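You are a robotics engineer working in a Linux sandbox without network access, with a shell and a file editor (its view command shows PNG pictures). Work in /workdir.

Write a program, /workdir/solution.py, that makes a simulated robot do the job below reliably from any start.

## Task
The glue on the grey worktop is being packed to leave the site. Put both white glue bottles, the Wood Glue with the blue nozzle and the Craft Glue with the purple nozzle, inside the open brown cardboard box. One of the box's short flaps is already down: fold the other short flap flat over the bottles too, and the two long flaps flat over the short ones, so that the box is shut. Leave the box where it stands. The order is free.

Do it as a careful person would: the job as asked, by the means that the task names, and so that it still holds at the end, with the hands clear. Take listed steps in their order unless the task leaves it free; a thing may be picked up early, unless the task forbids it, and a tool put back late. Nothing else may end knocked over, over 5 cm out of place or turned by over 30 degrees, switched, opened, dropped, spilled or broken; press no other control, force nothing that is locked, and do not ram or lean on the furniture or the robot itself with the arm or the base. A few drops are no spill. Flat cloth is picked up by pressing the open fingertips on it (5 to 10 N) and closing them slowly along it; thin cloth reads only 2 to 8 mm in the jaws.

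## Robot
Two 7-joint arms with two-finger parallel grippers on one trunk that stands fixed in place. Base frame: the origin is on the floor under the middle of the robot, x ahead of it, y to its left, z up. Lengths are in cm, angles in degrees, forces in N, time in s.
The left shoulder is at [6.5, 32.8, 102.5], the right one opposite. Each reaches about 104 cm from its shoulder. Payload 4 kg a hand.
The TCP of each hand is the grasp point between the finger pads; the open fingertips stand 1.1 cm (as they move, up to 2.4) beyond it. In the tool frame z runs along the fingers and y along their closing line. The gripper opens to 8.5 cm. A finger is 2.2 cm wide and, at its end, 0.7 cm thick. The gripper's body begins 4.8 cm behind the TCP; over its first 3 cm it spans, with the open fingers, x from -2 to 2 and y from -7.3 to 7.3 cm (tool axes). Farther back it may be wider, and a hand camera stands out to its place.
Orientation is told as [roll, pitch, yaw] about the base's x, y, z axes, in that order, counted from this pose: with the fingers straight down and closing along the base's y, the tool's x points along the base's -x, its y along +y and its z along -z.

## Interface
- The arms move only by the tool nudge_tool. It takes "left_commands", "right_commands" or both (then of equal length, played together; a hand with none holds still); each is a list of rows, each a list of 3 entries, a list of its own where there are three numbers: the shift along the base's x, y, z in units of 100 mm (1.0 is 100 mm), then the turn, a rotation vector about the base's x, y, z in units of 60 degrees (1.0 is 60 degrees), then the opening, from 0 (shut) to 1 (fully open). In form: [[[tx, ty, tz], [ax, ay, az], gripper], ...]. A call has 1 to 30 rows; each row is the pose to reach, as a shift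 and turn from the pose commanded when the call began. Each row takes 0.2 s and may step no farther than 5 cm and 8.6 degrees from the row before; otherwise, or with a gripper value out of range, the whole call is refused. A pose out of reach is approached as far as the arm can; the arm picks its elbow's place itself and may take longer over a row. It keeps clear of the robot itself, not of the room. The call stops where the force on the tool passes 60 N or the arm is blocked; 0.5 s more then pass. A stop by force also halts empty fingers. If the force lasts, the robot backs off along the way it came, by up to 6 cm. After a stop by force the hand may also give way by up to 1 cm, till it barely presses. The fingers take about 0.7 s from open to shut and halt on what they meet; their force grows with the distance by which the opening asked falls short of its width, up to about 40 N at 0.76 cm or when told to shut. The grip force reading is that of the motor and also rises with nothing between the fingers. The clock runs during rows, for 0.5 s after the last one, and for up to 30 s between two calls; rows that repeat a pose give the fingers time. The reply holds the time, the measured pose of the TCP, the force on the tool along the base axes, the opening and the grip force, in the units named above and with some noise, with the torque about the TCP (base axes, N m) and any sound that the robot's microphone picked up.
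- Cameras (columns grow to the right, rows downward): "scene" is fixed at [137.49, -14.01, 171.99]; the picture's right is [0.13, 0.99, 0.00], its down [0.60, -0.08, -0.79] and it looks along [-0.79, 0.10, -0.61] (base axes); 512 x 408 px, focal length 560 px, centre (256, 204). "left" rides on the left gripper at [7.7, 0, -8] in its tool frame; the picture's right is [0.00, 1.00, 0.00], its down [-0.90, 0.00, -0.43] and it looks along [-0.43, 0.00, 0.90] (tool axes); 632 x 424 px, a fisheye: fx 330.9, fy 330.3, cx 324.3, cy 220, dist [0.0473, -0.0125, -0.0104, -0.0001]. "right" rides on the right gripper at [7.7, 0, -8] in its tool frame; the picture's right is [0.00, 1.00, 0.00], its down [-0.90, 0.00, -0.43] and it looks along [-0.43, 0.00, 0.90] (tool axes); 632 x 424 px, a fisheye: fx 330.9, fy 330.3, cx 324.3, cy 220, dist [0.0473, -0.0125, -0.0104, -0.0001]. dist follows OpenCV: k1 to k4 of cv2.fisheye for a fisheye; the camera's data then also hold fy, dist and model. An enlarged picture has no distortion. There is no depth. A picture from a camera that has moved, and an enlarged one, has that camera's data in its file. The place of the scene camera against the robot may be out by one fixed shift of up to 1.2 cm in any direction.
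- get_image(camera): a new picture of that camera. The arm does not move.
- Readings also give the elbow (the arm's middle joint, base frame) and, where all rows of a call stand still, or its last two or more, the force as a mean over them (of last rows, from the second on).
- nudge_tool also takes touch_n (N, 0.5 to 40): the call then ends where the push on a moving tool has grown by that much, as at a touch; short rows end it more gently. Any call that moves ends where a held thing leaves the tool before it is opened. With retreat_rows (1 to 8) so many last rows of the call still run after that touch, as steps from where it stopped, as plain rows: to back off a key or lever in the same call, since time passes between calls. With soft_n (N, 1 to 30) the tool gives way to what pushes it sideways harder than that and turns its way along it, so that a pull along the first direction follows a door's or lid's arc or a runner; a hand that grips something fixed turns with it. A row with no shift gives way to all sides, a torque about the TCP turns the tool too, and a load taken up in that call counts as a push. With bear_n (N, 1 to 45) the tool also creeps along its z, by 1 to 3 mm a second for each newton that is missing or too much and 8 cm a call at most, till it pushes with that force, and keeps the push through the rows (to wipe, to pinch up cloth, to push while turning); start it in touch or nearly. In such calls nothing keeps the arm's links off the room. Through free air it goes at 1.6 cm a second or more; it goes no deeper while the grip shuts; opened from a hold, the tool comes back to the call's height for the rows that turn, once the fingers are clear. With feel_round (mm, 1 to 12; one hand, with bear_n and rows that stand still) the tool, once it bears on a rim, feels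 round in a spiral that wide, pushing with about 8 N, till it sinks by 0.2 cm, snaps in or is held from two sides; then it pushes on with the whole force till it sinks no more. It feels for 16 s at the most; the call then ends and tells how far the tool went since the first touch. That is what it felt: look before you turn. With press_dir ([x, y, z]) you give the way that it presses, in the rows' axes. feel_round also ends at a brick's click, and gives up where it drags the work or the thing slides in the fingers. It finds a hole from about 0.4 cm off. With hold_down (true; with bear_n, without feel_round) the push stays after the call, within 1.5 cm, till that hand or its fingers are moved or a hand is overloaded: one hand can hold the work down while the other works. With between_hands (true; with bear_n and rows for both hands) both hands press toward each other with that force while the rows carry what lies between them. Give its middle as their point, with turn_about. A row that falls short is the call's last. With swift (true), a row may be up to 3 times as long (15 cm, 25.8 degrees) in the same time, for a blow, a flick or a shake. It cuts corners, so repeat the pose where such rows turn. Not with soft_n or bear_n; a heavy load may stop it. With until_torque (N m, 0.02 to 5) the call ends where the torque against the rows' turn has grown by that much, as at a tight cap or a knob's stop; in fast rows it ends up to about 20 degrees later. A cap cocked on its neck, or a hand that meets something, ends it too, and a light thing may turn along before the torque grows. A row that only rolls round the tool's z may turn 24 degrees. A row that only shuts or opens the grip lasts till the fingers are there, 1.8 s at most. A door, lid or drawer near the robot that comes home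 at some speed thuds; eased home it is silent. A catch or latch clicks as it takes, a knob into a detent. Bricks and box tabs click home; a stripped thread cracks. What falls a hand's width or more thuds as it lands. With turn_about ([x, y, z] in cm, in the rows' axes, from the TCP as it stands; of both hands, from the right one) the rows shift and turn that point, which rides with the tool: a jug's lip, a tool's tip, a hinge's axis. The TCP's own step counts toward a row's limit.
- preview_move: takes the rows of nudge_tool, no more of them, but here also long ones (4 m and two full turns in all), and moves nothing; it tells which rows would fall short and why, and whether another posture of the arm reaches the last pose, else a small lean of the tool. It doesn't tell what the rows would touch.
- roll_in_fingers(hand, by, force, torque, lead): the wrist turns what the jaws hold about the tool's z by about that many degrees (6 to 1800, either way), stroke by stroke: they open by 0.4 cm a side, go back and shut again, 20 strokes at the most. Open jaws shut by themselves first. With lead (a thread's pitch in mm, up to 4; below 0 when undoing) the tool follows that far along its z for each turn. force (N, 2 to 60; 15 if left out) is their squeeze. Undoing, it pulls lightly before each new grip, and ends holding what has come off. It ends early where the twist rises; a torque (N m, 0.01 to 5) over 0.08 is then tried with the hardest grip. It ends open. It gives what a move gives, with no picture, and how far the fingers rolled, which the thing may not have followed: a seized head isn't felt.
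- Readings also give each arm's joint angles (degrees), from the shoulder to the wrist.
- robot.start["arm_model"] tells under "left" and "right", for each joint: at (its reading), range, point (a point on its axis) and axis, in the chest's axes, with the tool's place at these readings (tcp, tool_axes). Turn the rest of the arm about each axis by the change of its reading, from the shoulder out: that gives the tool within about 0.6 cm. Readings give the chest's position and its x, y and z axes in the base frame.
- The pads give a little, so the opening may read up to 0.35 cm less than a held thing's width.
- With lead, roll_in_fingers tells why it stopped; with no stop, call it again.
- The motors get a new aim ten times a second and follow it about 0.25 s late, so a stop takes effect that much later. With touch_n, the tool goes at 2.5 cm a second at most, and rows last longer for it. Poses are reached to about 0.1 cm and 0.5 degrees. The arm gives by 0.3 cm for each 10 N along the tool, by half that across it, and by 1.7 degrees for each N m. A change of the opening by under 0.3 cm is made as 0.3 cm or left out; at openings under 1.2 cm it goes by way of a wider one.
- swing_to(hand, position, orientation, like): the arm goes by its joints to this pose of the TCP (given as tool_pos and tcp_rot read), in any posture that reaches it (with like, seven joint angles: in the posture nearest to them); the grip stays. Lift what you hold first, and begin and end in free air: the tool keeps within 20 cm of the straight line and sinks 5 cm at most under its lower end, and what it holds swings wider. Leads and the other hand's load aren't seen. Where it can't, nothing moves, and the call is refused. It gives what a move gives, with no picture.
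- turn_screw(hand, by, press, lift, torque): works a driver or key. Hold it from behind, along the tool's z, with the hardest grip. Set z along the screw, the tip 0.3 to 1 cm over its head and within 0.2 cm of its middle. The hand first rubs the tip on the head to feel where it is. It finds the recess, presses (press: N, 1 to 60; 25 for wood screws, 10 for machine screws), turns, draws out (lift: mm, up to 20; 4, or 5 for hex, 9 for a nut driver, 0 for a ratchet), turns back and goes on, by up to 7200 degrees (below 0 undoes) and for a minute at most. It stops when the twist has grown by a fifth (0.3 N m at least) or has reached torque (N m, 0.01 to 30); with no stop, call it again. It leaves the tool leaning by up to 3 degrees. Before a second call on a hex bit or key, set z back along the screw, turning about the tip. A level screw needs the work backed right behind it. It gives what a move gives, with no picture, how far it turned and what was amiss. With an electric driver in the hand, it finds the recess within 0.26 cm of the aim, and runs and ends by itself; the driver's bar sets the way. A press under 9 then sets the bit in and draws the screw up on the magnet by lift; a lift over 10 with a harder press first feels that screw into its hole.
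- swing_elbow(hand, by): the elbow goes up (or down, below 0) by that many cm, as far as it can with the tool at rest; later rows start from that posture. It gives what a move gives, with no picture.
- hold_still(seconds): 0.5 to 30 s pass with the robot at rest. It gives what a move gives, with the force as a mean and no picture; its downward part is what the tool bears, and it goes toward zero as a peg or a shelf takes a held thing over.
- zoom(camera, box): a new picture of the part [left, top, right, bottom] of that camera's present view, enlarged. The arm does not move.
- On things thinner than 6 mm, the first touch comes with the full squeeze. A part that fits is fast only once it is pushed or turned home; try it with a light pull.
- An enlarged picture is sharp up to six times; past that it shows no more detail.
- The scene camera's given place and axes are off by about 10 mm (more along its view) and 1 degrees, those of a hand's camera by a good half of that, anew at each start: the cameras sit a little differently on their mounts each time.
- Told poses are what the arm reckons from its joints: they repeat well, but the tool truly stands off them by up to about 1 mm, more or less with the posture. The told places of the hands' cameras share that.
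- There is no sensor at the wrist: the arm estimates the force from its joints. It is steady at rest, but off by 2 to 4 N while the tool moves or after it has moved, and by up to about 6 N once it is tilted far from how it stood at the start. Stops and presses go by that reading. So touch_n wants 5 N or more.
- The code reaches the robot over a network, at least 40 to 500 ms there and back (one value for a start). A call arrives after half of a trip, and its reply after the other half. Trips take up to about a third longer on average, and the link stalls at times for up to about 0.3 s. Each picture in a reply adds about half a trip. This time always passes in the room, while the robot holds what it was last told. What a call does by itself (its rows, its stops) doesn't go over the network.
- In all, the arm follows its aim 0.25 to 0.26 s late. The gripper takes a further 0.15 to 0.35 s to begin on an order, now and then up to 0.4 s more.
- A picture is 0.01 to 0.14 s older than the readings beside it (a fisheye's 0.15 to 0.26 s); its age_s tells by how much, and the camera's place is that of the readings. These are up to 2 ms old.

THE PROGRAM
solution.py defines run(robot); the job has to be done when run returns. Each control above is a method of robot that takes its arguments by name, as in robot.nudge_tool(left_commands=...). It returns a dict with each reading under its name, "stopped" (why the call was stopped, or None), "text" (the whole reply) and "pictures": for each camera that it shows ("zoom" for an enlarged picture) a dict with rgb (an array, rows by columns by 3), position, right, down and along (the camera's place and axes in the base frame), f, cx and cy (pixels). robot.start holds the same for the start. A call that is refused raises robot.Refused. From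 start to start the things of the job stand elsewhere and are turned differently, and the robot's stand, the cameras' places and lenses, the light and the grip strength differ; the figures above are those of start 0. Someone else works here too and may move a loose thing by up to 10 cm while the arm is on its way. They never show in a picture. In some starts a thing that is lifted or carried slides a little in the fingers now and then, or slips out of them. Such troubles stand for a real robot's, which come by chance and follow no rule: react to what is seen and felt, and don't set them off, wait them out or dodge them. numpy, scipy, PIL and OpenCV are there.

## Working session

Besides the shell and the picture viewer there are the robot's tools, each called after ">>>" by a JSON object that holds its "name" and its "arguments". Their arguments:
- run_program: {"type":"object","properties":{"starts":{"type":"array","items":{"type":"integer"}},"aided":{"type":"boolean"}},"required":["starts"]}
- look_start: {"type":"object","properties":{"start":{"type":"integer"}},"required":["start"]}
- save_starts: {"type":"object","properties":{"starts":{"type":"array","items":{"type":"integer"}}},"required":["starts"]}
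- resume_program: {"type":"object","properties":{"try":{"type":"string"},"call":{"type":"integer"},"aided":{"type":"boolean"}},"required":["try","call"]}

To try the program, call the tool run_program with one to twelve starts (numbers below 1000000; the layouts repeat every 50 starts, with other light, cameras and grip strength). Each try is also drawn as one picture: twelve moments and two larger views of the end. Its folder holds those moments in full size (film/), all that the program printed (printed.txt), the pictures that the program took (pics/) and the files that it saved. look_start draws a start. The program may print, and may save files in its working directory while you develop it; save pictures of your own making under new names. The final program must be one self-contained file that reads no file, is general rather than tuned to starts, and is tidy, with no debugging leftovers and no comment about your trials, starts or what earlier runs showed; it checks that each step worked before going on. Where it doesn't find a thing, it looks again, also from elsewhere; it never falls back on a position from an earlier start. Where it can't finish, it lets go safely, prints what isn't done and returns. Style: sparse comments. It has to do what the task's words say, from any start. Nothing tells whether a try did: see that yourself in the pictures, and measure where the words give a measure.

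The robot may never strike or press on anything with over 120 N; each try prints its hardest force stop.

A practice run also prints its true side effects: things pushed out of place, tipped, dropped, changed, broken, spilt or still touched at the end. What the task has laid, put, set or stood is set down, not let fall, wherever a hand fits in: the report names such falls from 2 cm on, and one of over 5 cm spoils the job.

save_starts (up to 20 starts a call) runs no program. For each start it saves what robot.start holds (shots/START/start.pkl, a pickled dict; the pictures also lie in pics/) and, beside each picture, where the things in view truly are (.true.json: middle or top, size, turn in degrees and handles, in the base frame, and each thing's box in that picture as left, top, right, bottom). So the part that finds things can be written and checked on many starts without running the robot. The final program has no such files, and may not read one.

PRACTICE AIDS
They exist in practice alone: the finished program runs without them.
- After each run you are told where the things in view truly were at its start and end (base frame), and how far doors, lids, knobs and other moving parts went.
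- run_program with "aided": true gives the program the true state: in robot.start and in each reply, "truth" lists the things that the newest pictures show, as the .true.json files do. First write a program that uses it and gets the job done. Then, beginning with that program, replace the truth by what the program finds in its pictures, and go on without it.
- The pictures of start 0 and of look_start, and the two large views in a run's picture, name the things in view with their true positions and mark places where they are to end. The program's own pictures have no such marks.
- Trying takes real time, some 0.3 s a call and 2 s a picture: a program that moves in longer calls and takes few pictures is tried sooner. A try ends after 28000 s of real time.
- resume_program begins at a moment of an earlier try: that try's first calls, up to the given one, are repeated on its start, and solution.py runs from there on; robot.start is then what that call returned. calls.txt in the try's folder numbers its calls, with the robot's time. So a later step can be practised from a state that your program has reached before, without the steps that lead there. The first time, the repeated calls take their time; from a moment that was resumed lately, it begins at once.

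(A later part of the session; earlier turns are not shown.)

>>> {"name": "run_program", "arguments": {"starts": [2100,2104,2105,2107,2108,2109,2110,2112,2113,2114,2118,2119]}}

```text
start 2100: the program ran to its end; ended at 296 s after 137 calls; force stops 0; side effects: none; picture: runs/042_start2100/film.png
truly, at the start (base frame, cm): glue bottle middle [66.1, 27.3, 98.7], turned 105.0 degrees; cardboard box middle [74.5, 0.1, 101.3], turned -95.0 degrees; glue bottle middle [62.1, -33.9, 98.7], turned 72.0 degrees; cardboard box right flap middle [72.5, -21.9, 118.7], turned to 30.1 degrees (shut -90.0, open 60.0); cardboard box back flap middle [93.0, -1.5, 118.0], turned to 45.2 degrees (shut -90.0, open 60.0); cardboard box front flap middle [56.0, 1.7, 118.0], turned to 45.2 degrees (shut -90.0, open 60.0); cardboard box left flap middle [75.6, 11.9, 112.7], turned to -90.0 degrees (shut -90.0, open 60.0)
truly, at the end (base frame, cm): glue bottle middle [71.7, -11.1, 99.3], turned 70.0 degrees; cardboard box middle [74.5, 0.1, 101.3], turned -95.0 degrees; cardboard box right flap middle [73.5, -11.7, 112.7], turned to -90.0 degrees (shut -90.0, open 60.0); cardboard box back flap middle [81.4, -0.5, 113.2], turned to -90.0 degrees (shut -90.0, open 60.0); cardboard box front flap middle [67.6, 0.7, 113.2], turned to -90.0 degrees (shut -90.0, open 60.0)
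truly, parts that move: cardboard box right flap turns from -90 (shut) to 60 (open) degrees: 30.1 at the start, -90 to 30.1 on the way, -90 at the end; cardboard box back flap turns from -90 (shut) to 60 (open) degrees: 45.2 at the start, -90 to 45.6 on the way, -90 at the end; cardboard box front flap turns from -90 (shut) to 60 (open) degrees: 45.2 at the start, -90 to 45.4 on the way, -90 at the end; cardboard box left flap turns from -90 (shut) to 60 (open) degrees: -90 at the start, -90 to -90 on the way, -90 at the end; sealant gun trigger slides from 0 (shut) to 28 (open) mm: -0 at the start, -0 to -0 on the way, -0 at the end; sealant gun rod slides from 0 (shut) to 135 (open) mm: 0 at the start, 0 to 0 on the way, 0 at the end; moisture meter switch slides from 0 (shut) to 12 (open) mm: 0 at the start, 0 to 0 on the way, 0 at the end
Both bottles are in the box and it is shut.

start 2104: the program ran to its end; ended at 302 s after 135 calls; force stops 0; side effects: none; picture: runs/042_start2104/film.png
truly, at the start (base frame, cm): glue bottle middle [84.9, 46.4, 98.7], turned -24.0 degrees; cardboard box middle [68.1, -3.0, 101.3], turned -68.0 degrees; glue bottle middle [68.7, -58.8, 98.7], turned 142.0 degrees; cardboard box right flap middle [76.5, -23.5, 118.7], turned to 30.1 degrees (shut -90.0, open 60.0); cardboard box back flap middle [85.3, 4.0, 118.0], turned to 45.2 degrees (shut -90.0, open 60.0); cardboard box front flap middle [50.9, -10.0, 118.0], turned to 45.2 degrees (shut -90.0, open 60.0); cardboard box left flap middle [63.6, 8.0, 112.7], turned to -90.0 degrees (shut -90.0, open 60.0)
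truly, at the end (base frame, cm): cardboard box middle [68.1, -3.0, 101.3], turned -68.0 degrees; cardboard box right flap middle [72.6, -14.0, 112.7], turned to -90.0 degrees (shut -90.0, open 60.0); cardboard box back flap middle [74.5, -0.4, 113.2], turned to -90.0 degrees (shut -90.0, open 60.0); cardboard box front flap middle [61.7, -5.6, 113.2], turned to -90.0 degrees (shut -90.0, open 60.0)
truly, parts that move: cardboard box right flap turns from -90 (shut) to 60 (open) degrees: 30.1 at the start, -90 to 30.1 on the way, -90 at the end; cardboard box back flap turns from -90 (shut) to 60 (open) degrees: 45.2 at the start, -90 to 45.7 on the way, -90 at the end; cardboard box front flap turns from -90 (shut) to 60 (open) degrees: 45.2 at the start, -90 to 45.4 on the way, -90 at the end; cardboard box left flap turns from -90 (shut) to 60 (open) degrees: -90 at the start, -90 to -90 on the way, -90 at the end; cordless brad nailer safety nose slides from 0 (shut) to 8 (open) mm: -0 at the start, -0 to -0 on the way, -0 at the end; cordless glue gun trigger slides from 0 (shut) to 16 (open) mm: -0 at the start, -0 to -0 on the way, -0 at the end; cordless glue gun switch slides from 0 (shut) to 12 (open) mm: 0 at the start, 0 to 0 on the way, 0 at the end; cordless glue gun stick slides from 0 (shut) to 55 (open) mm: -0 at the start, -0 to -0 on the way, -0 at the end
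Both bottles are in the box and it is shut.

start 2105: the program ran to its end; ended at 343 s after 165 calls; force stops 0; side effects: none; picture: runs/042_start2105/film.png
truly, at the start (base frame, cm): glue bottle middle [69.2, 28.7, 98.7], turned -108.0 degrees; cardboard box middle [73.0, 5.0, 101.3], turned 180.0 degrees; glue bottle middle [66.4, -48.8, 98.7], turned -169.0 degrees; cardboard box right flap middle [50.9, 5.0, 118.7], turned to 30.1 degrees (shut -90.0, open 60.0); cardboard box back flap middle [73.0, -13.5, 118.0], turned to 45.2 degrees (shut -90.0, open 60.0); cardboard box front flap middle [73.0, 23.5, 118.0], turned to 45.2 degrees (shut -90.0, open 60.0)
truly, at the end (base frame, cm): cardboard box middle [73.0, 5.0, 101.3], turned 180.0 degrees; cardboard box right flap middle [61.2, 5.0, 112.7], turned to -90.0 degrees (shut -90.0, open 60.0); cardboard box back flap middle [73.0, -1.9, 113.2], turned to -90.0 degrees (shut -90.0, open 60.0); cardboard box front flap middle [73.0, 11.9, 113.2], turned to -90.0 degrees (shut -90.0, open 60.0)
truly, parts that move: cardboard box right flap turns from -90 (shut) to 60 (open) degrees: 30.1 at the start, -90 to 30.1 on the way, -90 at the end; cardboard box back flap turns from -90 (shut) to 60 (open) degrees: 45.2 at the start, -90 to 45.4 on the way, -90 at the end; cardboard box front flap turns from -90 (shut) to 60 (open) degrees: 45.2 at the start, -90 to 45.5 on the way, -90 at the end; cardboard box left flap turns from -90 (shut) to 60 (open) degrees: -90 at the start, -90 to -90 on the way, -90 at the end; sealant gun trigger slides from 0 (shut) to 28 (open) mm: -0 at the start, -0 to -0 on the way, -0 at the end; sealant gun rod slides from 0 (shut) to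 135 (open) mm: 0 at the start, 0 to 0 on the way, 0 at the end; cordless glue gun trigger slides from 0 (shut) to 16 (open) mm: -0 at the start, -0 to -0 on the way, -0 at the end; cordless glue gun switch slides from 0 (shut) to 12 (open) mm: 0 at the start, 0 to 0 on the way, 0 at the end
Both bottles are in the box and it is shut.

start 2107: the program ran to its end; ended at 366 s after 141 calls; force stops 0; side effects: none; picture: runs/042_start2107/film.png
truly, at the start (base frame, cm): glue bottle middle [63.1, 31.8, 98.7], turned -121.0 degrees; cardboard box middle [73.0, 5.0, 101.3], turned 180.0 degrees; glue bottle middle [55.7, -24.4, 98.7], turned 32.0 degrees; cardboard box right flap middle [50.9, 5.0, 118.7], turned to 30.1 degrees (shut -90.0, open 60.0); cardboard box back flap middle [73.0, -13.5, 118.0], turned to 45.2 degrees (shut -90.0, open 60.0); cardboard box front flap middle [73.0, 23.5, 118.0], turned to 45.2 degrees (shut -90.0, open 60.0)
truly, at the end (base frame, cm): cardboard box middle [73.0, 5.0, 101.3], turned 180.0 degrees; cardboard box right flap middle [61.2, 5.0, 112.7], turned to -90.0 degrees (shut -90.0, open 60.0); cardboard box back flap middle [73.0, -1.9, 113.2], turned to -90.0 degrees (shut -90.0, open 60.0); cardboard box front flap middle [73.0, 11.9, 113.2], turned to -90.0 degrees (shut -90.0, open 60.0)
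truly, parts that move: cardboard box right flap turns from -90 (shut) to 60 (open) degrees: 30.1 at the start, -90 to 30.1 on the way, -90 at the end; cardboard box back flap turns from -90 (shut) to 60 (open) degrees: 45.2 at the start, -90 to 45.4 on the way, -90 at the end; cardboard box front flap turns from -90 (shut) to 60 (open) degrees: 45.2 at the start, -90 to 45.6 on the way, -90 at the end; cardboard box left flap turns from -90 (shut) to 60 (open) degrees: -90 at the start, -90 to -90 on the way, -90 at the end; sealant gun trigger slides from 0 (shut) to 28 (open) mm: -0 at the start, -0 to -0 on the way, -0 at the end; sealant gun rod slides from 0 (shut) to 135 (open) mm: 0 at the start, 0 to 0 on the way, 0 at the end; cordless glue gun trigger slides from 0 (shut) to 16 (open) mm: -0 at the start, -0 to -0 on the way, -0 at the end; cordless glue gun switch slides from 0 (shut) to 12 (open) mm: 0 at the start, 0 to 0 on the way, 0 at the end
Both bottles are in the box and it is shut.

start 2108: the program ran to its end; ended at 303 s after 139 calls; force stops 0; side effects: none; picture: runs/042_start2108/film.png
truly, at the start (base frame, cm): glue bottle middle [84.2, 38.6, 98.7], turned -26.0 degrees; cardboard box middle [71.0, 1.3, 101.3], turned -94.0 degrees; glue bottle middle [61.0, -47.3, 98.7], turned 51.0 degrees; cardboard box right flap middle [69.6, -20.8, 118.7], turned to 30.1 degrees (shut -90.0, open 60.0); cardboard box back flap middle [89.5, 0.1, 118.0], turned to 45.2 degrees (shut -90.0, open 60.0); cardboard box front flap middle [52.5, 2.5, 118.0], turned to 45.2 degrees (shut -90.0, open 60.0); cardboard box left flap middle [71.7, 13.1, 112.7], turned to -90.0 degrees (shut -90.0, open 60.0)
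truly, at the end (base frame, cm): cardboard box middle [71.0, 1.3, 101.3], turned -94.0 degrees; glue bottle middle [77.8, 0.5, 99.3], turned 105.0 degrees; cardboard box right flap middle [70.3, -10.5, 112.7], turned to -90.0 degrees (shut -90.0, open 60.0); cardboard box back flap middle [77.9, 0.9, 113.2], turned to -90.0 degrees (shut -90.0, open 60.0); cardboard box front flap middle [64.1, 1.7, 113.2], turned to -90.0 degrees (shut -90.0, open 60.0)
truly, parts that move: cardboard box right flap turns from -90 (shut) to 60 (open) degrees: 30.1 at the start, -90 to 30.1 on the way, -90 at the end; cardboard box back flap turns from -90 (shut) to 60 (open) degrees: 45.2 at the start, -90 to 45.6 on the way, -90 at the end; cardboard box front flap turns from -90 (shut) to 60 (open) degrees: 45.2 at the start, -90 to 45.4 on the way, -90 at the end; cardboard box left flap turns from -90 (shut) to 60 (open) degrees: -90 at the start, -90 to -90 on the way, -90 at the end; cordless glue gun trigger slides from 0 (shut) to 16 (open) mm: -0 at the start, -0 to -0 on the way, -0 at the end; cordless brad nailer safety nose slides from 0 (shut) to 8 (open) mm: -0 at the start, -0 to -0 on the way, -0 at the end; cordless glue gun switch slides from 0 (shut) to 12 (open) mm: 0 at the start, 0 to 0 on the way, 0 at the end; sealant gun rod slides from 0 (shut) to 135 (open) mm: 0 at the start, 0 to 0 on the way, 0 at the end
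Both bottles are in the box and it is shut.

start 2109: the program ran to its end; ended at 303 s after 136 calls; force stops 0; side effects: none; picture: runs/042_start2109/film.png
truly, at the start (base frame, cm): glue bottle middle [57.6, 45.5, 98.7], turned -75.0 degrees; cardboard box middle [69.2, 8.9, 101.3], turned -99.0 degrees; glue bottle middle [75.7, -48.2, 98.7], turned 37.0 degrees; cardboard box right flap middle [65.6, -12.9, 118.7], turned to 30.1 degrees (shut -90.0, open 60.0); cardboard box back flap middle [87.5, 5.9, 118.0], turned to 45.2 degrees (shut -90.0, open 60.0); cardboard box front flap middle [50.9, 11.9, 118.0], turned to 45.2 degrees (shut -90.0, open 60.0)
truly, at the end (base frame, cm): glue bottle middle [74.2, -3.9, 99.3], turned -132.0 degrees; cardboard box middle [69.2, 8.9, 101.3], turned -99.0 degrees; cardboard box right flap middle [67.3, -2.8, 112.7], turned to -90.0 degrees (shut -90.0, open 60.0); cardboard box back flap middle [76.0, 7.8, 113.2], turned to -90.0 degrees (shut -90.0, open 60.0); cardboard box front flap middle [62.4, 10.0, 113.2], turned to -90.0 degrees (shut -90.0, open 60.0); cardboard box left flap middle [71.1, 20.6, 112.7], turned to -90.0 degrees (shut -90.0, open 60.0)
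truly, parts that move: cardboard box right flap turns from -90 (shut) to 60 (open) degrees: 30.1 at the start, -90 to 30.1 on the way, -90 at the end; cardboard box back flap turns from -90 (shut) to 60 (open) degrees: 45.2 at the start, -90 to 45.6 on the way, -90 at the end; cardboard box front flap turns from -90 (shut) to 60 (open) degrees: 45.2 at the start, -90 to 45.4 on the way, -90 at the end; cardboard box left flap turns from -90 (shut) to 60 (open) degrees: -90 at the start, -90 to -90 on the way, -90 at the end; cordless glue gun trigger slides from 0 (shut) to 16 (open) mm: -0 at the start, -0 to -0 on the way, -0 at the end; sealant gun trigger slides from 0 (shut) to 28 (open) mm: -0 at the start, -0 to -0 on the way, -0 at the end; moisture meter switch slides from 0 (shut) to 12 (open) mm: 0 at the start, 0 to 0 on the way, 0 at the end; sealant gun rod slides from 0 (shut) to 135 (open) mm: 0 at the start, 0 to 0 on the way, 0 at the end
Both bottles are in the box and it is shut.

start 2110: the program ran to its end; ended at 363 s after 138 calls; force stops 0; side effects: none; picture: runs/042_start2110/film.png
truly, at the start (base frame, cm): glue bottle middle [58.4, 47.9, 98.7], turned 54.0 degrees; cardboard box middle [68.9, 12.2, 101.3], turned 76.0 degrees; glue bottle middle [62.1, -48.0, 98.7], turned 35.0 degrees; cardboard box right flap middle [74.4, 33.6, 118.7], turned to 30.1 degrees (shut -90.0, open 60.0); cardboard box back flap middle [50.9, 16.8, 118.0], turned to 45.2 degrees (shut -90.0, open 60.0); cardboard box front flap middle [86.9, 7.6, 118.0], turned to 45.2 degrees (shut -90.0, open 60.0); cardboard box left flap middle [66.0, 0.7, 112.7], turned to -90.0 degrees (shut -90.0, open 60.0)
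truly, at the end (base frame, cm): cardboard box middle [68.9, 12.2, 101.3], turned 76.0 degrees; glue bottle middle [68.9, 21.0, 99.3], turned 98.0 degrees; cardboard box right flap middle [71.8, 23.7, 112.7], turned to -90.0 degrees (shut -90.0, open 60.0); cardboard box back flap middle [62.2, 13.9, 113.2], turned to -90.0 degrees (shut -90.0, open 60.0); cardboard box front flap middle [75.6, 10.5, 113.2], turned to -90.0 degrees (shut -90.0, open 60.0)
truly, parts that move: cardboard box right flap turns from -90 (shut) to 60 (open) degrees: 30.1 at the start, -90 to 30.1 on the way, -90 at the end; cardboard box back flap turns from -90 (shut) to 60 (open) degrees: 45.2 at the start, -90 to 45.4 on the way, -90 at the end; cardboard box front flap turns from -90 (shut) to 60 (open) degrees: 45.2 at the start, -90 to 45.6 on the way, -90 at the end; cardboard box left flap turns from -90 (shut) to 60 (open) degrees: -90 at the start, -90 to -90 on the way, -90 at the end; cordless brad nailer safety nose slides from 0 (shut) to 8 (open) mm: -0 at the start, -0 to -0 on the way, -0 at the end; cordless glue gun trigger slides from 0 (shut) to 16 (open) mm: -0 at the start, -0 to -0 on the way, -0 at the end; cordless glue gun switch slides from 0 (shut) to 12 (open) mm: 0 at the start, 0 to 0 on the way, 0 at the end; sealant gun trigger slides from 0 (shut) to 28 (open) mm: -0 at the start, -0 to -0 on the way, -0 at the end
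Both bottles are in the box and it is shut.

start 2112: the program ran to its end; ended at 443 s after 171 calls; force stops 0; side effects: none; picture: runs/042_start2112/film.png
truly, at the start (base frame, cm): glue bottle middle [82.7, 46.1, 98.7], turned -80.0 degrees; cardboard box middle [71.4, -2.9, 101.3], turned -92.0 degrees; glue bottle middle [60.5, -50.1, 98.7], turned -90.0 degrees; cardboard box right flap middle [70.6, -25.0, 118.7], turned to 30.1 degrees (shut -90.0, open 60.0); cardboard box back flap middle [89.9, -3.6, 118.0], turned to 45.2 degrees (shut -90.0, open 60.0); cardboard box front flap middle [52.9, -2.2, 118.0], turned to 45.2 degrees (shut -90.0, open 60.0); cardboard box left flap middle [71.8, 8.9, 112.7], turned to -90.0 degrees (shut -90.0, open 60.0)
truly, at the end (base frame, cm): cardboard box middle [71.4, -2.9, 101.3], turned -92.0 degrees; glue bottle middle [75.1, -4.4, 99.3], turned -40.0 degrees; cardboard box right flap middle [71.0, -14.7, 112.7], turned to -90.0 degrees (shut -90.0, open 60.0); cardboard box back flap middle [89.9, -3.6, 118.0], turned to 45.6 degrees (shut -90.0, open 60.0); cardboard box front flap middle [64.5, -2.6, 113.2], turned to -90.0 degrees (shut -90.0, open 60.0)
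truly, parts that move: cardboard box right flap turns from -90 (shut) to 60 (open) degrees: 30.1 at the start, -90 to 30.1 on the way, -90 at the end; cardboard box back flap turns from -90 (shut) to 60 (open) degrees: 45.2 at the start, 45.2 to 45.6 on the way, 45.6 at the end; cardboard box front flap turns from -90 (shut) to 60 (open) degrees: 45.2 at the start, -90 to 45.4 on the way, -90 at the end; cardboard box left flap turns from -90 (shut) to 60 (open) degrees: -90 at the start, -90 to -90 on the way, -90 at the end; cordless brad nailer safety nose slides from 0 (shut) to 8 (open) mm: -0 at the start, -0 to -0 on the way, -0 at the end; cordless glue gun trigger slides from 0 (shut) to 16 (open) mm: -0 at the start, -0 to -0 on the way, -0 at the end; cordless glue gun switch slides from 0 (shut) to 12 (open) mm: 0 at the start, 0 to 0 on the way, 0 at the end; cordless glue gun stick slides from 0 (shut) to 55 (open) mm: -0 at the start, -0 to -0 on the way, -0 at the end
Both bottles are in the box and it is shut.

start 2113: the program ran to its end; ended at 314 s after 137 calls; force stops 0; side effects: none; picture: runs/042_start2113/film.png
truly, at the start (base frame, cm): glue bottle middle [89.2, 43.9, 98.7], turned 138.0 degrees; cardboard box middle [78.0, 5.0, 101.3], turned 180.0 degrees; glue bottle middle [64.6, -27.7, 98.7], turned 176.0 degrees; cardboard box right flap middle [55.9, 5.0, 118.7], turned to 30.1 degrees (shut -90.0, open 60.0); cardboard box back flap middle [78.0, -13.5, 118.0], turned to 45.2 degrees (shut -90.0, open 60.0); cardboard box front flap middle [78.0, 23.5, 118.0], turned to 45.2 degrees (shut -90.0, open 60.0)
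truly, at the end (base frame, cm): cardboard box middle [78.0, 5.0, 101.3], turned 180.0 degrees; glue bottle middle [70.1, 4.5, 99.3], turned -132.0 degrees; cardboard box right flap middle [66.2, 5.0, 112.7], turned to -90.0 degrees (shut -90.0, open 60.0); cardboard box back flap middle [78.0, -1.9, 113.2], turned to -90.0 degrees (shut -90.0, open 60.0); cardboard box front flap middle [78.0, 11.9, 113.2], turned to -90.0 degrees (shut -90.0, open 60.0)
truly, parts that move: cardboard box right flap turns from -90 (shut) to 60 (open) degrees: 30.1 at the start, -90 to 30.1 on the way, -90 at the end; cardboard box back flap turns from -90 (shut) to 60 (open) degrees: 45.2 at the start, -90 to 45.4 on the way, -90 at the end; cardboard box front flap turns from -90 (shut) to 60 (open) degrees: 45.2 at the start, -90 to 45.6 on the way, -90 at the end; cardboard box left flap turns from -90 (shut) to 60 (open) degrees: -90 at the start, -90 to -90 on the way, -90 at the end; cordless glue gun trigger slides from 0 (shut) to 16 (open) mm: -0 at the start, -0 to -0 on the way, -0 at the end; cordless glue gun switch slides from 0 (shut) to 12 (open) mm: 0 at the start, 0 to 0 on the way, 0 at the end; cordless brad nailer safety nose slides from 0 (shut) to 8 (open) mm: -0 at the start, -0 to -0 on the way, -0 at the end; sealant gun rod slides from 0 (shut) to 135 (open) mm: 0 at the start, 0 to 0 on the way, 0 at the end
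Both bottles are in the box and it is shut.

start 2114: the program ran to its end; ended at 322 s after 141 calls; force stops 0; side effects: none; picture: runs/042_start2114/film.png
truly, at the start (base frame, cm): glue bottle middle [61.2, 48.0, 98.7], turned 169.0 degrees; cardboard box middle [78.0, 5.0, 101.3], turned 180.0 degrees; glue bottle middle [82.6, -30.6, 98.7], turned 14.0 degrees; cardboard box right flap middle [55.9, 5.0, 118.7], turned to 30.1 degrees (shut -90.0, open 60.0); cardboard box back flap middle [78.0, -13.5, 118.0], turned to 45.2 degrees (shut -90.0, open 60.0); cardboard box front flap middle [78.0, 23.5, 118.0], turned to 45.2 degrees (shut -90.0, open 60.0)
truly, at the end (base frame, cm): cardboard box middle [78.0, 5.0, 101.3], turned 180.0 degrees; cardboard box right flap middle [66.2, 5.0, 112.7], turned to -90.0 degrees (shut -90.0, open 60.0); cardboard box back flap middle [78.0, -1.9, 113.2], turned to -90.0 degrees (shut -90.0, open 60.0); cardboard box front flap middle [78.0, 11.9, 113.2], turned to -90.0 degrees (shut -90.0, open 60.0)
truly, parts that move: cardboard box right flap turns from -90 (shut) to 60 (open) degrees: 30.1 at the start, -90 to 30.1 on the way, -90 at the end; cardboard box back flap turns from -90 (shut) to 60 (open) degrees: 45.2 at the start, -90 to 45.4 on the way, -90 at the end; cardboard box front flap turns from -90 (shut) to 60 (open) degrees: 45.2 at the start, -90 to 45.6 on the way, -90 at the end; cardboard box left flap turns from -90 (shut) to 60 (open) degrees: -90 at the start, -90 to -90 on the way, -90 at the end; cordless glue gun trigger slides from 0 (shut) to 16 (open) mm: -0 at the start, -0 to -0 on the way, -0 at the end; cordless brad nailer safety nose slides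 from 0 (shut) to 8 (open) mm: -0 at the start, -0 to -0 on the way, -0 at the end; cordless glue gun switch slides from 0 (shut) to 12 (open) mm: 0 at the start, 0 to 0 on the way, 0 at the end; sealant gun trigger slides from 0 (shut) to 28 (open) mm: -0 at the start, -0 to -0 on the way, -0 at the end
Both bottles are in the box and it is shut.

start 2118: the program ran to its end; ended at 352 s after 161 calls; force stops 0; side effects: none; picture: runs/042_start2118/film.png
truly, at the start (base frame, cm): glue bottle middle [87.5, 50.2, 98.7], turned -141.0 degrees; cardboard box middle [74.5, 15.6, 101.3], turned -100.0 degrees; glue bottle middle [65.0, -56.5, 98.7], turned -74.0 degrees; cardboard box right flap middle [70.6, -6.2, 118.7], turned to 30.1 degrees (shut -90.0, open 60.0); cardboard box back flap middle [92.7, 12.3, 118.0], turned to 45.2 degrees (shut -90.0, open 60.0); cardboard box front flap middle [56.3, 18.9, 118.0], turned to 45.2 degrees (shut -90.0, open 60.0); cardboard box left flap middle [76.6, 27.3, 112.7], turned to -90.0 degrees (shut -90.0, open 60.0)
truly, at the end (base frame, cm): cardboard box middle [74.5, 15.6, 101.3], turned -100.0 degrees; cardboard box right flap middle [72.4, 3.9, 112.7], turned to -90.0 degrees (shut -90.0, open 60.0); cardboard box back flap middle [81.3, 14.4, 113.2], turned to -90.0 degrees (shut -90.0, open 60.0); cardboard box front flap middle [67.7, 16.8, 113.2], turned to -90.0 degrees (shut -90.0, open 60.0)
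truly, parts that move: cardboard box right flap turns from -90 (shut) to 60 (open) degrees: 30.1 at the start, -90 to 30.1 on the way, -90 at the end; cardboard box back flap turns from -90 (shut) to 60 (open) degrees: 45.2 at the start, -90 to 45.6 on the way, -90 at the end; cardboard box front flap turns from -90 (shut) to 60 (open) degrees: 45.2 at the start, -90 to 45.4 on the way, -90 at the end; cardboard box left flap turns from -90 (shut) to 60 (open) degrees: -90 at the start, -90 to -90 on the way, -90 at the end; cordless brad nailer safety nose slides from 0 (shut) to 8 (open) mm: -0 at the start, -0 to -0 on the way, -0 at the end; cordless glue gun trigger slides from 0 (shut) to 16 (open) mm: -0 at the start, -0 to -0 on the way, -0 at the end; cordless glue gun switch slides from 0 (shut) to 12 (open) mm: 0 at the start, 0 to 0 on the way, 0 at the end; cordless glue gun stick slides from 0 (shut) to 55 (open) mm: -0 at the start, -0 to -0 on the way, -0 at the end
Both bottles are in the box and it is shut.

start 2119: the program ran to its end; ended at 440 s after 181 calls; force stops 0; side effects: none; picture: runs/042_start2119/film.png
truly, at the start (base frame, cm): glue bottle middle [66.3, 43.8, 98.7], turned 89.0 degrees; cardboard box middle [76.3, 17.9, 101.3], turned 88.0 degrees; glue bottle middle [71.7, -20.7, 98.7], turned 167.0 degrees; cardboard box right flap middle [77.2, 40.0, 118.7], turned to 30.1 degrees (shut -90.0, open 60.0); cardboard box back flap middle [57.8, 18.7, 118.0], turned to 45.2 degrees (shut -90.0, open 60.0); cardboard box front flap middle [94.8, 17.1, 118.0], turned to 45.2 degrees (shut -90.0, open 60.0)
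truly, at the end (base frame, cm): cardboard box middle [76.4, 18.0, 101.3], turned 88.0 degrees; cardboard box right flap middle [76.8, 29.8, 112.7], turned to -90.0 degrees (shut -90.0, open 60.0); cardboard box back flap middle [69.5, 18.2, 113.2], turned to -90.0 degrees (shut -90.0, open 60.0); cardboard box front flap middle [83.3, 17.7, 113.2], turned to -90.0 degrees (shut -90.0, open 60.0)
truly, parts that move: cardboard box right flap turns from -90 (shut) to 60 (open) degrees: 30.1 at the start, -90 to 30.1 on the way, -90 at the end; cardboard box back flap turns from -90 (shut) to 60 (open) degrees: 45.2 at the start, -90 to 45.4 on the way, -90 at the end; cardboard box front flap turns from -90 (shut) to 60 (open) degrees: 45.2 at the start, -90 to 45.6 on the way, -90 at the end; cardboard box left flap turns from -90 (shut) to 60 (open) degrees: -90 at the start, -90 to -90 on the way, -90 at the end; sealant gun trigger slides from 0 (shut) to 28 (open) mm: -0 at the start, -0 to -0 on the way, -0 at the end; sealant gun rod slides from 0 (shut) to 135 (open) mm: 0 at the start, 0 to 0 on the way, 0 at the end; cordless glue gun trigger slides from 0 (shut) to 16 (open) mm: -0 at the start, -0 to -0 on the way, -0 at the end; cordless glue gun switch slides from 0 (shut) to 12 (open) mm: 0 at the start, 0 to 0 on the way, 0 at the end
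Both bottles are in the box and it is shut.
```

```bash
cd /workdir; md5sum solution.py; awk '{printf "%s:%s:%s  ", $1,$2,substr($4,1,5)} END{print ""}' runs/042_start2112/calls.txt; ls runs/042_start2112/pics/*.png | xargs -n1 basename | tr '\n' ' '; echo; sed -n '1,215p' dev/p5_job.py
```

```text
9cd86e53b6cd42805c058385311dc61b  solution.py
1:0.3:get_i  2:2.7:nudge  3:4.7:nudge  4:5.2:get_i  5:12.2:swing  6:16.0:swing  7:19.8:swing  8:23.7:swing  9:27.6:swing  10:31.2:swing  11:35.0:nudge  12:35.5:get_i  13:38.9:nudge  14:39.4:get_i  15:44.2:nudge  16:44.8:get_i  17:49.0:nudge  18:51.2:swing  19:53.4:swing  20:55.5:swing  21:58.9:nudge  22:59.4:get_i  23:62.2:nudge  24:62.8:get_i  25:66.8:nudge  26:67.2:get_i  27:71.2:nudge  28:74.8:swing  29:75.3:get_i  30:77.0:get_i  31:78.1:get_i  32:80.5:nudge  33:81.0:get_i  34:82.8:nudge  35:83.3:get_i  36:84.0:get_i  37:86.0:get_i  38:88.7:nudge  39:91.6:nudge  40:92.1:get_i  41:94.0:nudge  42:94.5:get_i  43:95.2:get_i  44:99.7:nudge  45:116.2:nudge  46:120.1:nudge  47:120.7:get_i  48:121.9:get_i  49:124.3:nudge  50:124.8:get_i  51:127.0:nudge  52:127.4:get_i  53:130.2:nudge  54:132.2:nudge  55:132.7:get_i  56:133.4:get_i  57:137.7:nudge  58:138.1:get_i  59:138.8:get_i  60:144.3:nudge  61:144.8:get_i  62:145.5:get_i  63:156.1:nudge  64:168.3:nudge  65:172.4:nudge  66:174.3:nudge  67:176.5:nudge  68:176.9:get_i  69:183.2:nudge  70:183.8:get_i  71:189.4:nudge  72:192.5:nudge  73:193.0:get_i  74:194.0:get_i  75:196.4:nudge  76:196.9:get_i  77:198.9:nudge  78:199.4:get_i  79:201.6:nudge  80:203.3:nudge  81:203.8:get_i  82:204.5:get_i  83:208.6:nudge  84:209.1:get_i  85:209.8:get_i  86:216.3:nudge  87:216.8:get_i  88:217.5:get_i  89:230.7:nudge  90:240.8:nudge  91:244.8:nudge  92:246.7:nudge  93:248.7:nudge  94:249.1:get_i  95:254.5:nudge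  96:255.1:get_i  97:256.3:get_i  98:261.0:nudge  99:265.4:nudge  100:265.8:get_i  101:266.5:get_i  102:272.4:nudge  103:277.4:nudge  104:279.8:nudge  105:281.3:nudge  106:284.7:nudge  107:285.2:get_i  108:285.9:get_i  109:290.2:nudge  110:290.7:get_i  111:295.1:nudge  112:300.1:nudge  113:300.6:get_i  114:301.3:get_i  115:307.2:nudge  116:312.2:nudge  117:314.4:nudge  118:316.0:nudge  119:319.4:nudge  120:319.9:get_i  121:320.6:get_i  122:324.9:nudge  123:325.4:get_i  124:329.3:nudge  125:329.9:get_i  126:332.5:nudge  127:333.0:get_i  128:337.1:nudge  129:337.5:get_i  130:341.9:nudge  131:345.1:swing  132:348.6:nudge  133:349.1:get_i  134:351.8:nudge  135:352.3:get_i  136:356.4:nudge  137:356.8:get_i  138:360.8:nudge  139:363.9:swing  140:364.5:get_i  141:373.3:nudge  142:373.9:get_i  143:374.6:get_i  144:380.3:nudge  145:385.4:nudge  146:388.7:nudge  147:390.3:nudge  148:394.2:nudge  149:394.9:get_i  150:395.5:get_i  151:399.3:nudge  152:399.8:get_i  153:403.9:nudge  154:404.4:get_i  155:407.1:nudge  156:407.5:get_i  157:411.7:nudge  158:412.1:get_i  159:416.6:nudge  160:418.9:swing  161:420.9:swing  162:423.1:swing  163:426.4:nudge  164:426.9:get_i  165:429.4:nudge  166:430.0:get_i  167:434.0:nudge  168:434.4:get_i  169:438.4:nudge  170:441.8:swing  171:442.2:get_i  
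000_left.png 000_right.png 000_scene.png 001_scene.png 004_scene.png 016_left.png 018_left.png 021_left.png 029_right.png 031_right.png 034_right.png 038_scene.png 039_scene.png 040_scene.png 042_right.png 044_right.png 046_scene.png 047_scene.png 051_left.png 053_left.png 054_scene.png 059_scene.png 060_left.png 062_left.png 064_left.png 068_left.png 069_scene.png 071_left.png 072_scene.png 074_left.png 075_scene.png 083_left.png 086_scene.png 089_scene.png 090_right.png 092_right.png 094_right.png 098_right.png 099_scene.png 101_right.png 102_scene.png 104_right.png 105_scene.png 113_right.png 115_scene.png 116_scene.png 119_right.png 120_scene.png 127_right.png 128_scene.png 130_scene.png 133_left.png 134_scene.png 141_left.png 142_scene.png 144_scene.png 146_left.png 148_left.png 150_left.png 155_right.png 157_right.png 159_right.png 163_scene.png 165_right.png 166_scene.png 172_right.png 174_scene.png 176_scene.png 178_left.png 180_left.png 182_left.png 189_right.png 191_right.png 193_right.png 196_scene.png 


# ---------------------------------------------------------------- the job

VIEW_ANGLES = ((32, 0), (45, 40), (45, -40), (15, 0))  # from straight down, and to the side
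AROUND_BOX = [(u, v) for u in (-32, 0, 32) for v in (-27, 0, 27) if u or v]
BOX_ZONE = [(*(np.outer([58, 110], way) + (WORKTOP + 21) * UP), 15.0) for way in level(np.arange(-90.0, 91, 12))]


class Job:
    def __init__(self, robot):
        self.hands = Hands(robot)
        self.eyes = Eyes(self.hands)
        self.arms = self.hands.arms
        self.rng = np.random.default_rng(1)
        self.bottles = {}
        self.unsure, self.unseen = set(BOTTLES), set()
        self.evidence, self.drags, self.surveyed = {}, dict.fromkeys(BOTTLES, 0), []

    @property
    def box(self):
        return self.eyes.box

    def packed(self, name):
        bottle = self.bottles.get(name)
        return bottle is not None and self.box.holds(np.array([bottle.at(4.0), bottle.cap])).all()

    def world(self, arm, without=None):
        capsules = [(np.array([0, 0, 60.0]), np.array([0, 0, 220.0]), 6.0)]
        capsules += [c for other in self.arms if other is not arm for c in other.capsules()]
        capsules += [c for name, bottle in self.bottles.items() if name != without for c in bottle.capsules()]
        if self.box is None:  # keep above everywhere that it might be
            return World(Box(200, 0, 0), capsules + BOX_ZONE)
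        return World(self.box, capsules, self.eyes.worktop)

    # ------------------------------------------------------------ getting about

    def ready_pose(self, arm):
        heading = arm.side * max(arm.side * heading_of(self.world(arm).box.origin - arm.shoulder) + 35, 12)
        return np.r_[(arm.shoulder + 42 * level(heading))[:2], WORKTOP + 49, heading, 58, 0]

    def unfold(self, arm):
        for q in plan_unfolding(arm, self.world(arm), self.ready_pose(arm), self.rng):
            self.hands.swing(arm, q)

    def travel(self, arm, goal):
        keys = plan_transit(arm, self.world(arm), goal, self.rng)
        if keys is not None:
            self.hands.must_play(arm, keys[1:])
        return keys is not None

    def rest(self, *arms):
        """Back to the ready pose, with the elbow up."""
        for arm in arms:
            goal = self.ready_pose(arm)
            if gaps_to(arm.pose, goal, 4.0, 10.0) < 1:
                continue
            for _ in range(4):
                if self.travel(arm, goal):
                    break
                self.hands.play(arm, shifted(backed(arm.pose, 3.0), 2 * UP), touch_n=8)
            else:
                raise Trouble(f"{arm.hand} arm: no clear way back")
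            with suppress(Trouble):
                self.make_roomy(arm)

    def make_roomy(self, arm):
        roomy = arm.roomy_posture(arm.pose)
        off = np.degrees(np.abs(roomy - arm.q).max())
        sunk = np.subtract(*arm.forward(np.array([roomy, arm.q]))[2][:, 3, 2])
        if sunk > 10:
            self.hands.call("swing_elbow", hand=arm.hand, by=float(sunk))
        if off > 60:
            self.unfold(arm)
        elif off > 20:
            self.hands.swing(arm, roomy)

    def reach(self, arm, goal):
        """Goes there with the other arm at rest, if need be by way of the ready pose."""
        self.rest(*(other for other in self.arms if other is not arm))
        if self.travel(arm, goal):
            return True
        self.rest(arm)
        return self.travel(arm, goal)

    def go(self, arm, goal):
        if not self.reach(arm, goal):
            raise Trouble(f"{arm.hand} arm: no clear way")

    def look(self, arms, target, distance, **wish):
        """Views of the target, by whichever of these arms gets the best; none where neither gets any."""
        plans = [(*plan_view(arm, self.world(arm), target, self.rng, distance, **wish), arm) for arm in arms]
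        poses, _, arm = min(plans, key=lambda plan: plan[1])
        views = []
        for pose in poses:
            if not self.reach(arm, pose):
                return []
            views.append(self.eyes.take(arm))
        return views

    # ------------------------------------------------------------ knowing the box

    def find_box(self):
        """Finds the box roughly, and brings the arms into their working postures."""
        first = self.eyes.take()
        for arm in self.arms:
            self.hands.play(arm, shifted(arm.pose, 11 * UP))
        self.eyes.find_box([self.eyes.take(), first])
        for arm in self.arms:
            with suppress(Trouble):
                self.unfold(arm)
        for heading, pitch in product((0, 30, -30, 60, -60), (45, 25)):
            if self.box is None:
                views = self.look(self.arms, 72 * level(heading) + (WORKTOP + 20) * UP, 55, pitch=pitch)
                self.rest(*self.arms)
                self.eyes.find_box(views + [self.eyes.take()])
        if self.box is None:
            raise Trouble("the box was not found")

    def views_of_box(self):
        views = []
        for arm in self.arms:
            for distance, pitch, aside, roll in ((56, 42, -25, 0), (50, 28, 0, 35), (52, 45, 15, -35)):
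                views += self.look([arm], self.box.place(0.0, 0.0, 20.0), distance, pitch=pitch,
                                   aside=arm.side * aside, roll=arm.side * roll)
        self.rest(*self.arms)
        return views + [self.eyes.take()]

    def measure_box(self):
        for _ in range(3):
            with suppress(*SETBACKS):
                views = self.views_of_box()
                if self.eyes.calibrate(views):
                    return views
                self.eyes.find_box(views[::-1])
        raise Trouble("the box could not be measured")

    def check_box(self, *views, touched=None):
        return self.eyes.follow_box([self.eyes.take(), *views], touched)

    def review_box(self):
        self.rest(*self.arms)
        self.check_box()
        if self.eyes.doubted:
            self.eyes.settle_box(self.views_of_box()[::-1])

    # ------------------------------------------------------------ knowing the bottles

    def survey(self):
        """Maps the worktop round the box, as far as it has not been seen."""
        for place in self.box.place(*np.transpose(AROUND_BOX), 0.0):
            if self.eyes.worktop.unseen(place) and not any(np.linalg.norm(place - p) < 5 for p in self.surveyed):
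                self.surveyed.append(place)
                views = self.look(self.arms, place, 46, pitch=25, baseline=5.0)
                if views:
                    self.eyes.map_worktop(views, self.bottles.values())
        self.rest(*self.arms)

    def hunting_places(self):
        inside = [(11, 7), (11, -7), (-3, 7), (-3, -7), (-13, 0)]
        farther = 58 * level(np.arange(0.0, 360, 45))[:, :2]
        places = self.box.place(*np.vstack([inside, AROUND_BOX, farther]).T, 8.0)
        return places[np.linalg.norm(places[:, :2], axis=1) < 110]

    def locate(self, name):
        """Confirms a bottle's place from close by, hunting round and inside the box if need be."""
        last = self.bottles[name].cap if name in self.bottles else self.box.origin
        leads = [(-np.linalg.norm(place - last) / 100, place) for place in self.hunting_places()]
        leads += [(0.6, last)] if name in self.bottles else []
        scene, looked = self.eyes.take(), []
        for _ in range(28):
            leads += [(score, bottle.cap) for score, bottle in sightings(name, [scene], self.box)[:2]]
            visits = np.array([sum(np.linalg.norm((place - p)[:2]) < 8 for p in looked) for _, place in leads])
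            best = np.argmax([score for score, _ in leads] - 0.5 * visits)
            looked.append(np.maximum(leads[best][1], [-np.inf, -np.inf, WORKTOP + 5]))
            pitch, aside = VIEW_ANGLES[visits[best] % len(VIEW_ANGLES)]
            views = self.look(self.arms, looked[-1], 38, pitch=pitch, aside=aside, baseline=5.0)
            scene = self.eyes.take()
            self.eyes.follow_box([scene, *views])
            found = sightings(name, views, self.box)[:2]
            if found and found[0][0] > 1.0 - 0.15 * visits[best]:
                self.bottles[name], self.evidence[name] = found[0][1], views
                self.eyes.map_worktop(views, self.bottles.values())
                return True
            leads += [(score, bottle.cap) for score, bottle in found]
        return False

    def find_bottles(self):
        for name in sorted(self.unsure):
            if not self.locate(name):
                self.unseen.add(name)
                # one that fell into the box and shows nowhere is taken to lie under the folded flap
                if not self.packed(name):
                    self.bottles.pop(name, None)
            self.unsure.remove(name)

    def glance(self, name, arm, expected):
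        """Checks with the hand's camera that a bottle is where it is expected, and refines its place."""
        view = self.eyes.take(arm)
        views = [view] if expected.standing() else self.evidence[name] + [view]
        seen = next((bottle for _, bottle in sightings(name, views, self.box)
                     if np.linalg.norm(bottle.cap - expected.cap) < 2.0
                     and angle_between(bottle.axis, expected.axis) < 30), None)
        if not expected.standing():
            seen = None if missing(name, expected, view, self.box) else seen or expected
        if seen is None:
            self.unsure.add(name)
        else:
            self.bottles[name], self.evidence[name] = seen, views
        return seen

    # ------------------------------------------------------------ planning the bottles' ways

    def arms_near(self, bottle):
        return [arm for arm in self.arms if np.linalg.norm(bottle.cap - arm.shoulder) < 104] or self.arms
```

View /workdir/runs/042_start2112/film.png

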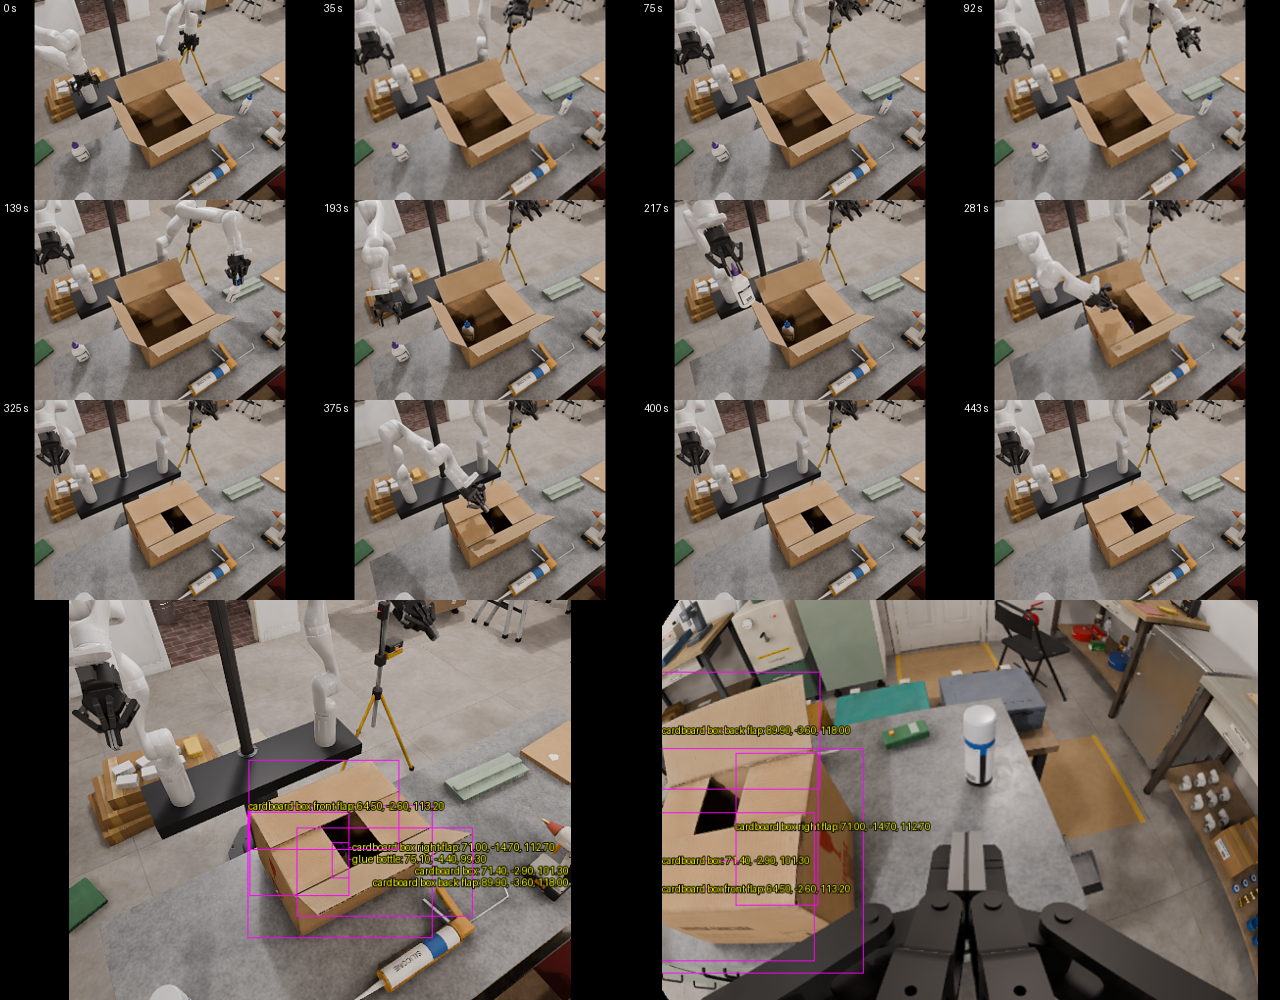

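```bash
cd /workdir/dev; sed -n '440,620p' p5_job.py; grep -n "^def \|^class \|    def " p3_view.py p4_robot.py
```

```text
                if not names:
                    return
                self.clear_opening(range(3))
                self.rest(*self.arms)
                choice = self.plan_next(names)
                if choice is None:
                    raise Trouble(f"no way found for the {' or the '.join(names)}")
                (self.drag if isinstance(choice[1], Drag) else self.fetch)(*choice)
            except SETBACKS:
                setbacks += 1
                if setbacks > 6:
                    raise
                self.unsure |= {name for name in self.bottles if not self.packed(name)}

    # ------------------------------------------------------------ flaps

    def strokes(self, flap, last, fingers=(0,), box=None):
        plans = []
        for arm in self.arms:
            world = self.world(arm)
            world.box = box or world.box
            plans += [Stroke(arm, world, flap, last, finger) for finger in fingers]
        return best_of(plans, self.rng, 1200)

    def plan_fold(self, flap):
        """The next stroke toward getting this flap flat."""
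        whole, angle = self.strokes(flap, FLAT), self.box.angles[flap]
        if whole.cost < 3.5 and whole.fault < 1 or angle < -50:
            return whole
        part = self.strokes(flap, min(-20.0, angle - 30), (0, 1, -1))
        best = min(whole, part, key=rank)
        if flap == 0 and rank(best) > 4.5:
            for other in (1, 2):
                if self.box.angles[other] < WIDE_OPEN - 5:
                    easier = self.strokes(0, part.last, (0, 1, -1), self.box.with_angle(other, WIDE_OPEN))
                    if best.fault >= 1 or rank(easier) < 0.75 * rank(best):
                        opener = self.strokes(other, WIDE_OPEN)
                        if opener.fault < 1:
                            return opener
        return best

    def push(self, stroke):
        """Makes the stroke and looks at what it did."""
        if stroke.fault >= 1:
            raise Trouble(f"no way found to turn the {FLAP_NAMES[stroke.flap]}")
        arm, hands, poses = stroke.arm, self.hands, stroke.path()
        hands.grip(arm, stroke.width)
        self.go(arm, poses[0])
        if not self.check_box(self.eyes.take(arm), touched=stroke.flap):
            return
        if stroke.last > FLAT:
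            hands.must_play(arm, poses[1:], cm=1.2)
        else:
            hands.must_play(arm, np.vstack([poses[1:-3], shifted(poses[-2], UP)]), cm=1.2)
            hands.lower(arm, poses[-2, 2], 1.0)
            hands.must_play(arm, shifted(arm.pose, 4 * UP))
        self.eyes.set_flap(stroke.flap, stroke.last)
        self.check_box(*self.look([arm], self.box.place(0.0, 0.0, 22.0), 50, pitch=42))

    def clear_opening(self, flaps):
        """Opens again any of these flaps that has been knocked in."""
        for flap in flaps:
            if self.box.angles[flap] < 0:
                self.rest(*self.arms)
                self.push(self.strokes(flap, 35.0, (0, 1, -1)))

    def open_flaps(self):
        """The flaps still to fold, in order: the short one, then the nearer long one."""
        longs = sorted((1, 2), key=lambda flap: np.linalg.norm(self.box.flap_frame(flap, np.float64(0))[0][:2]))
        return [flap for flap in [0] + longs if not self.box.flat(flap)]

    def shut(self):
        setbacks = 0
        for _ in range(16):
            try:
                self.review_box()
                flaps = self.open_flaps()
                if not flaps:
                    return
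                if flaps[0] == 0:
                    self.clear_opening((1, 2))
                self.push(self.plan_fold(flaps[0]))
            except SETBACKS:
                setbacks += 1
                if setbacks > 4:
                    raise

    # ------------------------------------------------------------ the whole

    def work(self):
        self.find_box()
        views = self.measure_box()
        for name in BOTTLES:
            self.bottles.update((name, bottle) for _, bottle in sightings(name, views, self.box)[:1])
        self.pack()
        if all(map(self.packed, BOTTLES)):
            self.shut()

    def withdraw(self):
        if self.box is not None:
            self.let_go()
            self.rest(*self.arms)

    def left_undone(self):
        if self.box is None:
            return ["nothing is packed"]
        return ([f"the {name} is not in the box" for name in BOTTLES if not self.packed(name)]
                + [f"the {name} could not be seen" for name in sorted(self.unseen)]
                + [f"the {FLAP_NAMES[flap]} is not folded flat" for flap in self.open_flaps()])


def run(robot):
    job = Job(robot)
    for stage in (job.work, job.withdraw):
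        try:
            stage()
        except SETBACKS as trouble:
            print(f"Stopped: {trouble}.")
    undone = job.left_undone()
    print("Not done: " + "; ".join(undone) + "." if undone else "Both bottles are in the box and it is shut.")
p3_view.py:7:def sample(image, pixels):
p3_view.py:14:def hue_and_saturation(lab):
p3_view.py:18:def brownness(lab):
p3_view.py:24:class View:
p3_view.py:27:    def __init__(self, picture, camera, mounts, robot_spheres):
p3_view.py:43:    def frame(self, mount=None):
p3_view.py:49:    def eye(self):
p3_view.py:52:    def bend(self, angle):
p3_view.py:55:    def project(self, points, mount=None):
p3_view.py:64:    def rays(self, pixels):
p3_view.py:72:    def within(self, pixels, border=2):
p3_view.py:75:    def behind(self, points, spheres):
p3_view.py:82:    def shows(self, points, box, slack=0.8):
p3_view.py:90:class Outline:
p3_view.py:93:    def __init__(self, view, box, parts=range(5), spacing=1.2):
p3_view.py:127:    def points(self, box):
p3_view.py:131:    def match(self, reach):
p3_view.py:150:    def found(self):
p3_view.py:153:    def misses(self, box, mount):
p3_view.py:157:def fit_box(views, box, spread, reaches, cameras=()):
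p3_view.py:164:    def misses(v, outlines):
p3_view.py:185:def agreement(views, box, parts=range(5), reach=3):
p3_view.py:191:def merit(views, box, parts=range(5), reach=3):
p3_view.py:196:def face_points(box, flap):
p3_view.py:202:def flap_merits(view, box, flap, angles):
p3_view.py:223:def likely_boxes(view, like, shift, turn, count):
p3_view.py:257:def best_box(views, boxes, cameras=()):
p4_robot.py:4:class Hands:
p4_robot.py:7:    def __init__(self, robot):
p4_robot.py:12:    def call(self, control, **arguments):
p4_robot.py:21:    def play(self, arm, keys, cm=3.0, degrees=6.0, **options):
p4_robot.py:40:    def must_play(self, arm, keys, **options):
p4_robot.py:45:    def lower(self, arm, height, beyond):
p4_robot.py:55:    def grip(self, arm, width):
p4_robot.py:60:    def holding(self, arm):
p4_robot.py:63:    def swing(self, arm, q):
p4_robot.py:76:class Eyes:
p4_robot.py:80:    def __init__(self, hands):
p4_robot.py:86:    def take(self, arm=None):
p4_robot.py:93:    def find_box(self, views):
p4_robot.py:102:    def calibrate(self, views):
p4_robot.py:108:    def map_worktop(self, pair, bottles):
p4_robot.py:112:    def refit_box(self, views):
p4_robot.py:117:        def consider(box):
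p4_robot.py:129:    def turned_flaps(self, views, allowance):
p4_robot.py:138:    def set_flap(self, flap, angle):
p4_robot.py:141:    def follow_box(self, views, touched=None):
p4_robot.py:154:    def settle_box(self, views):
```

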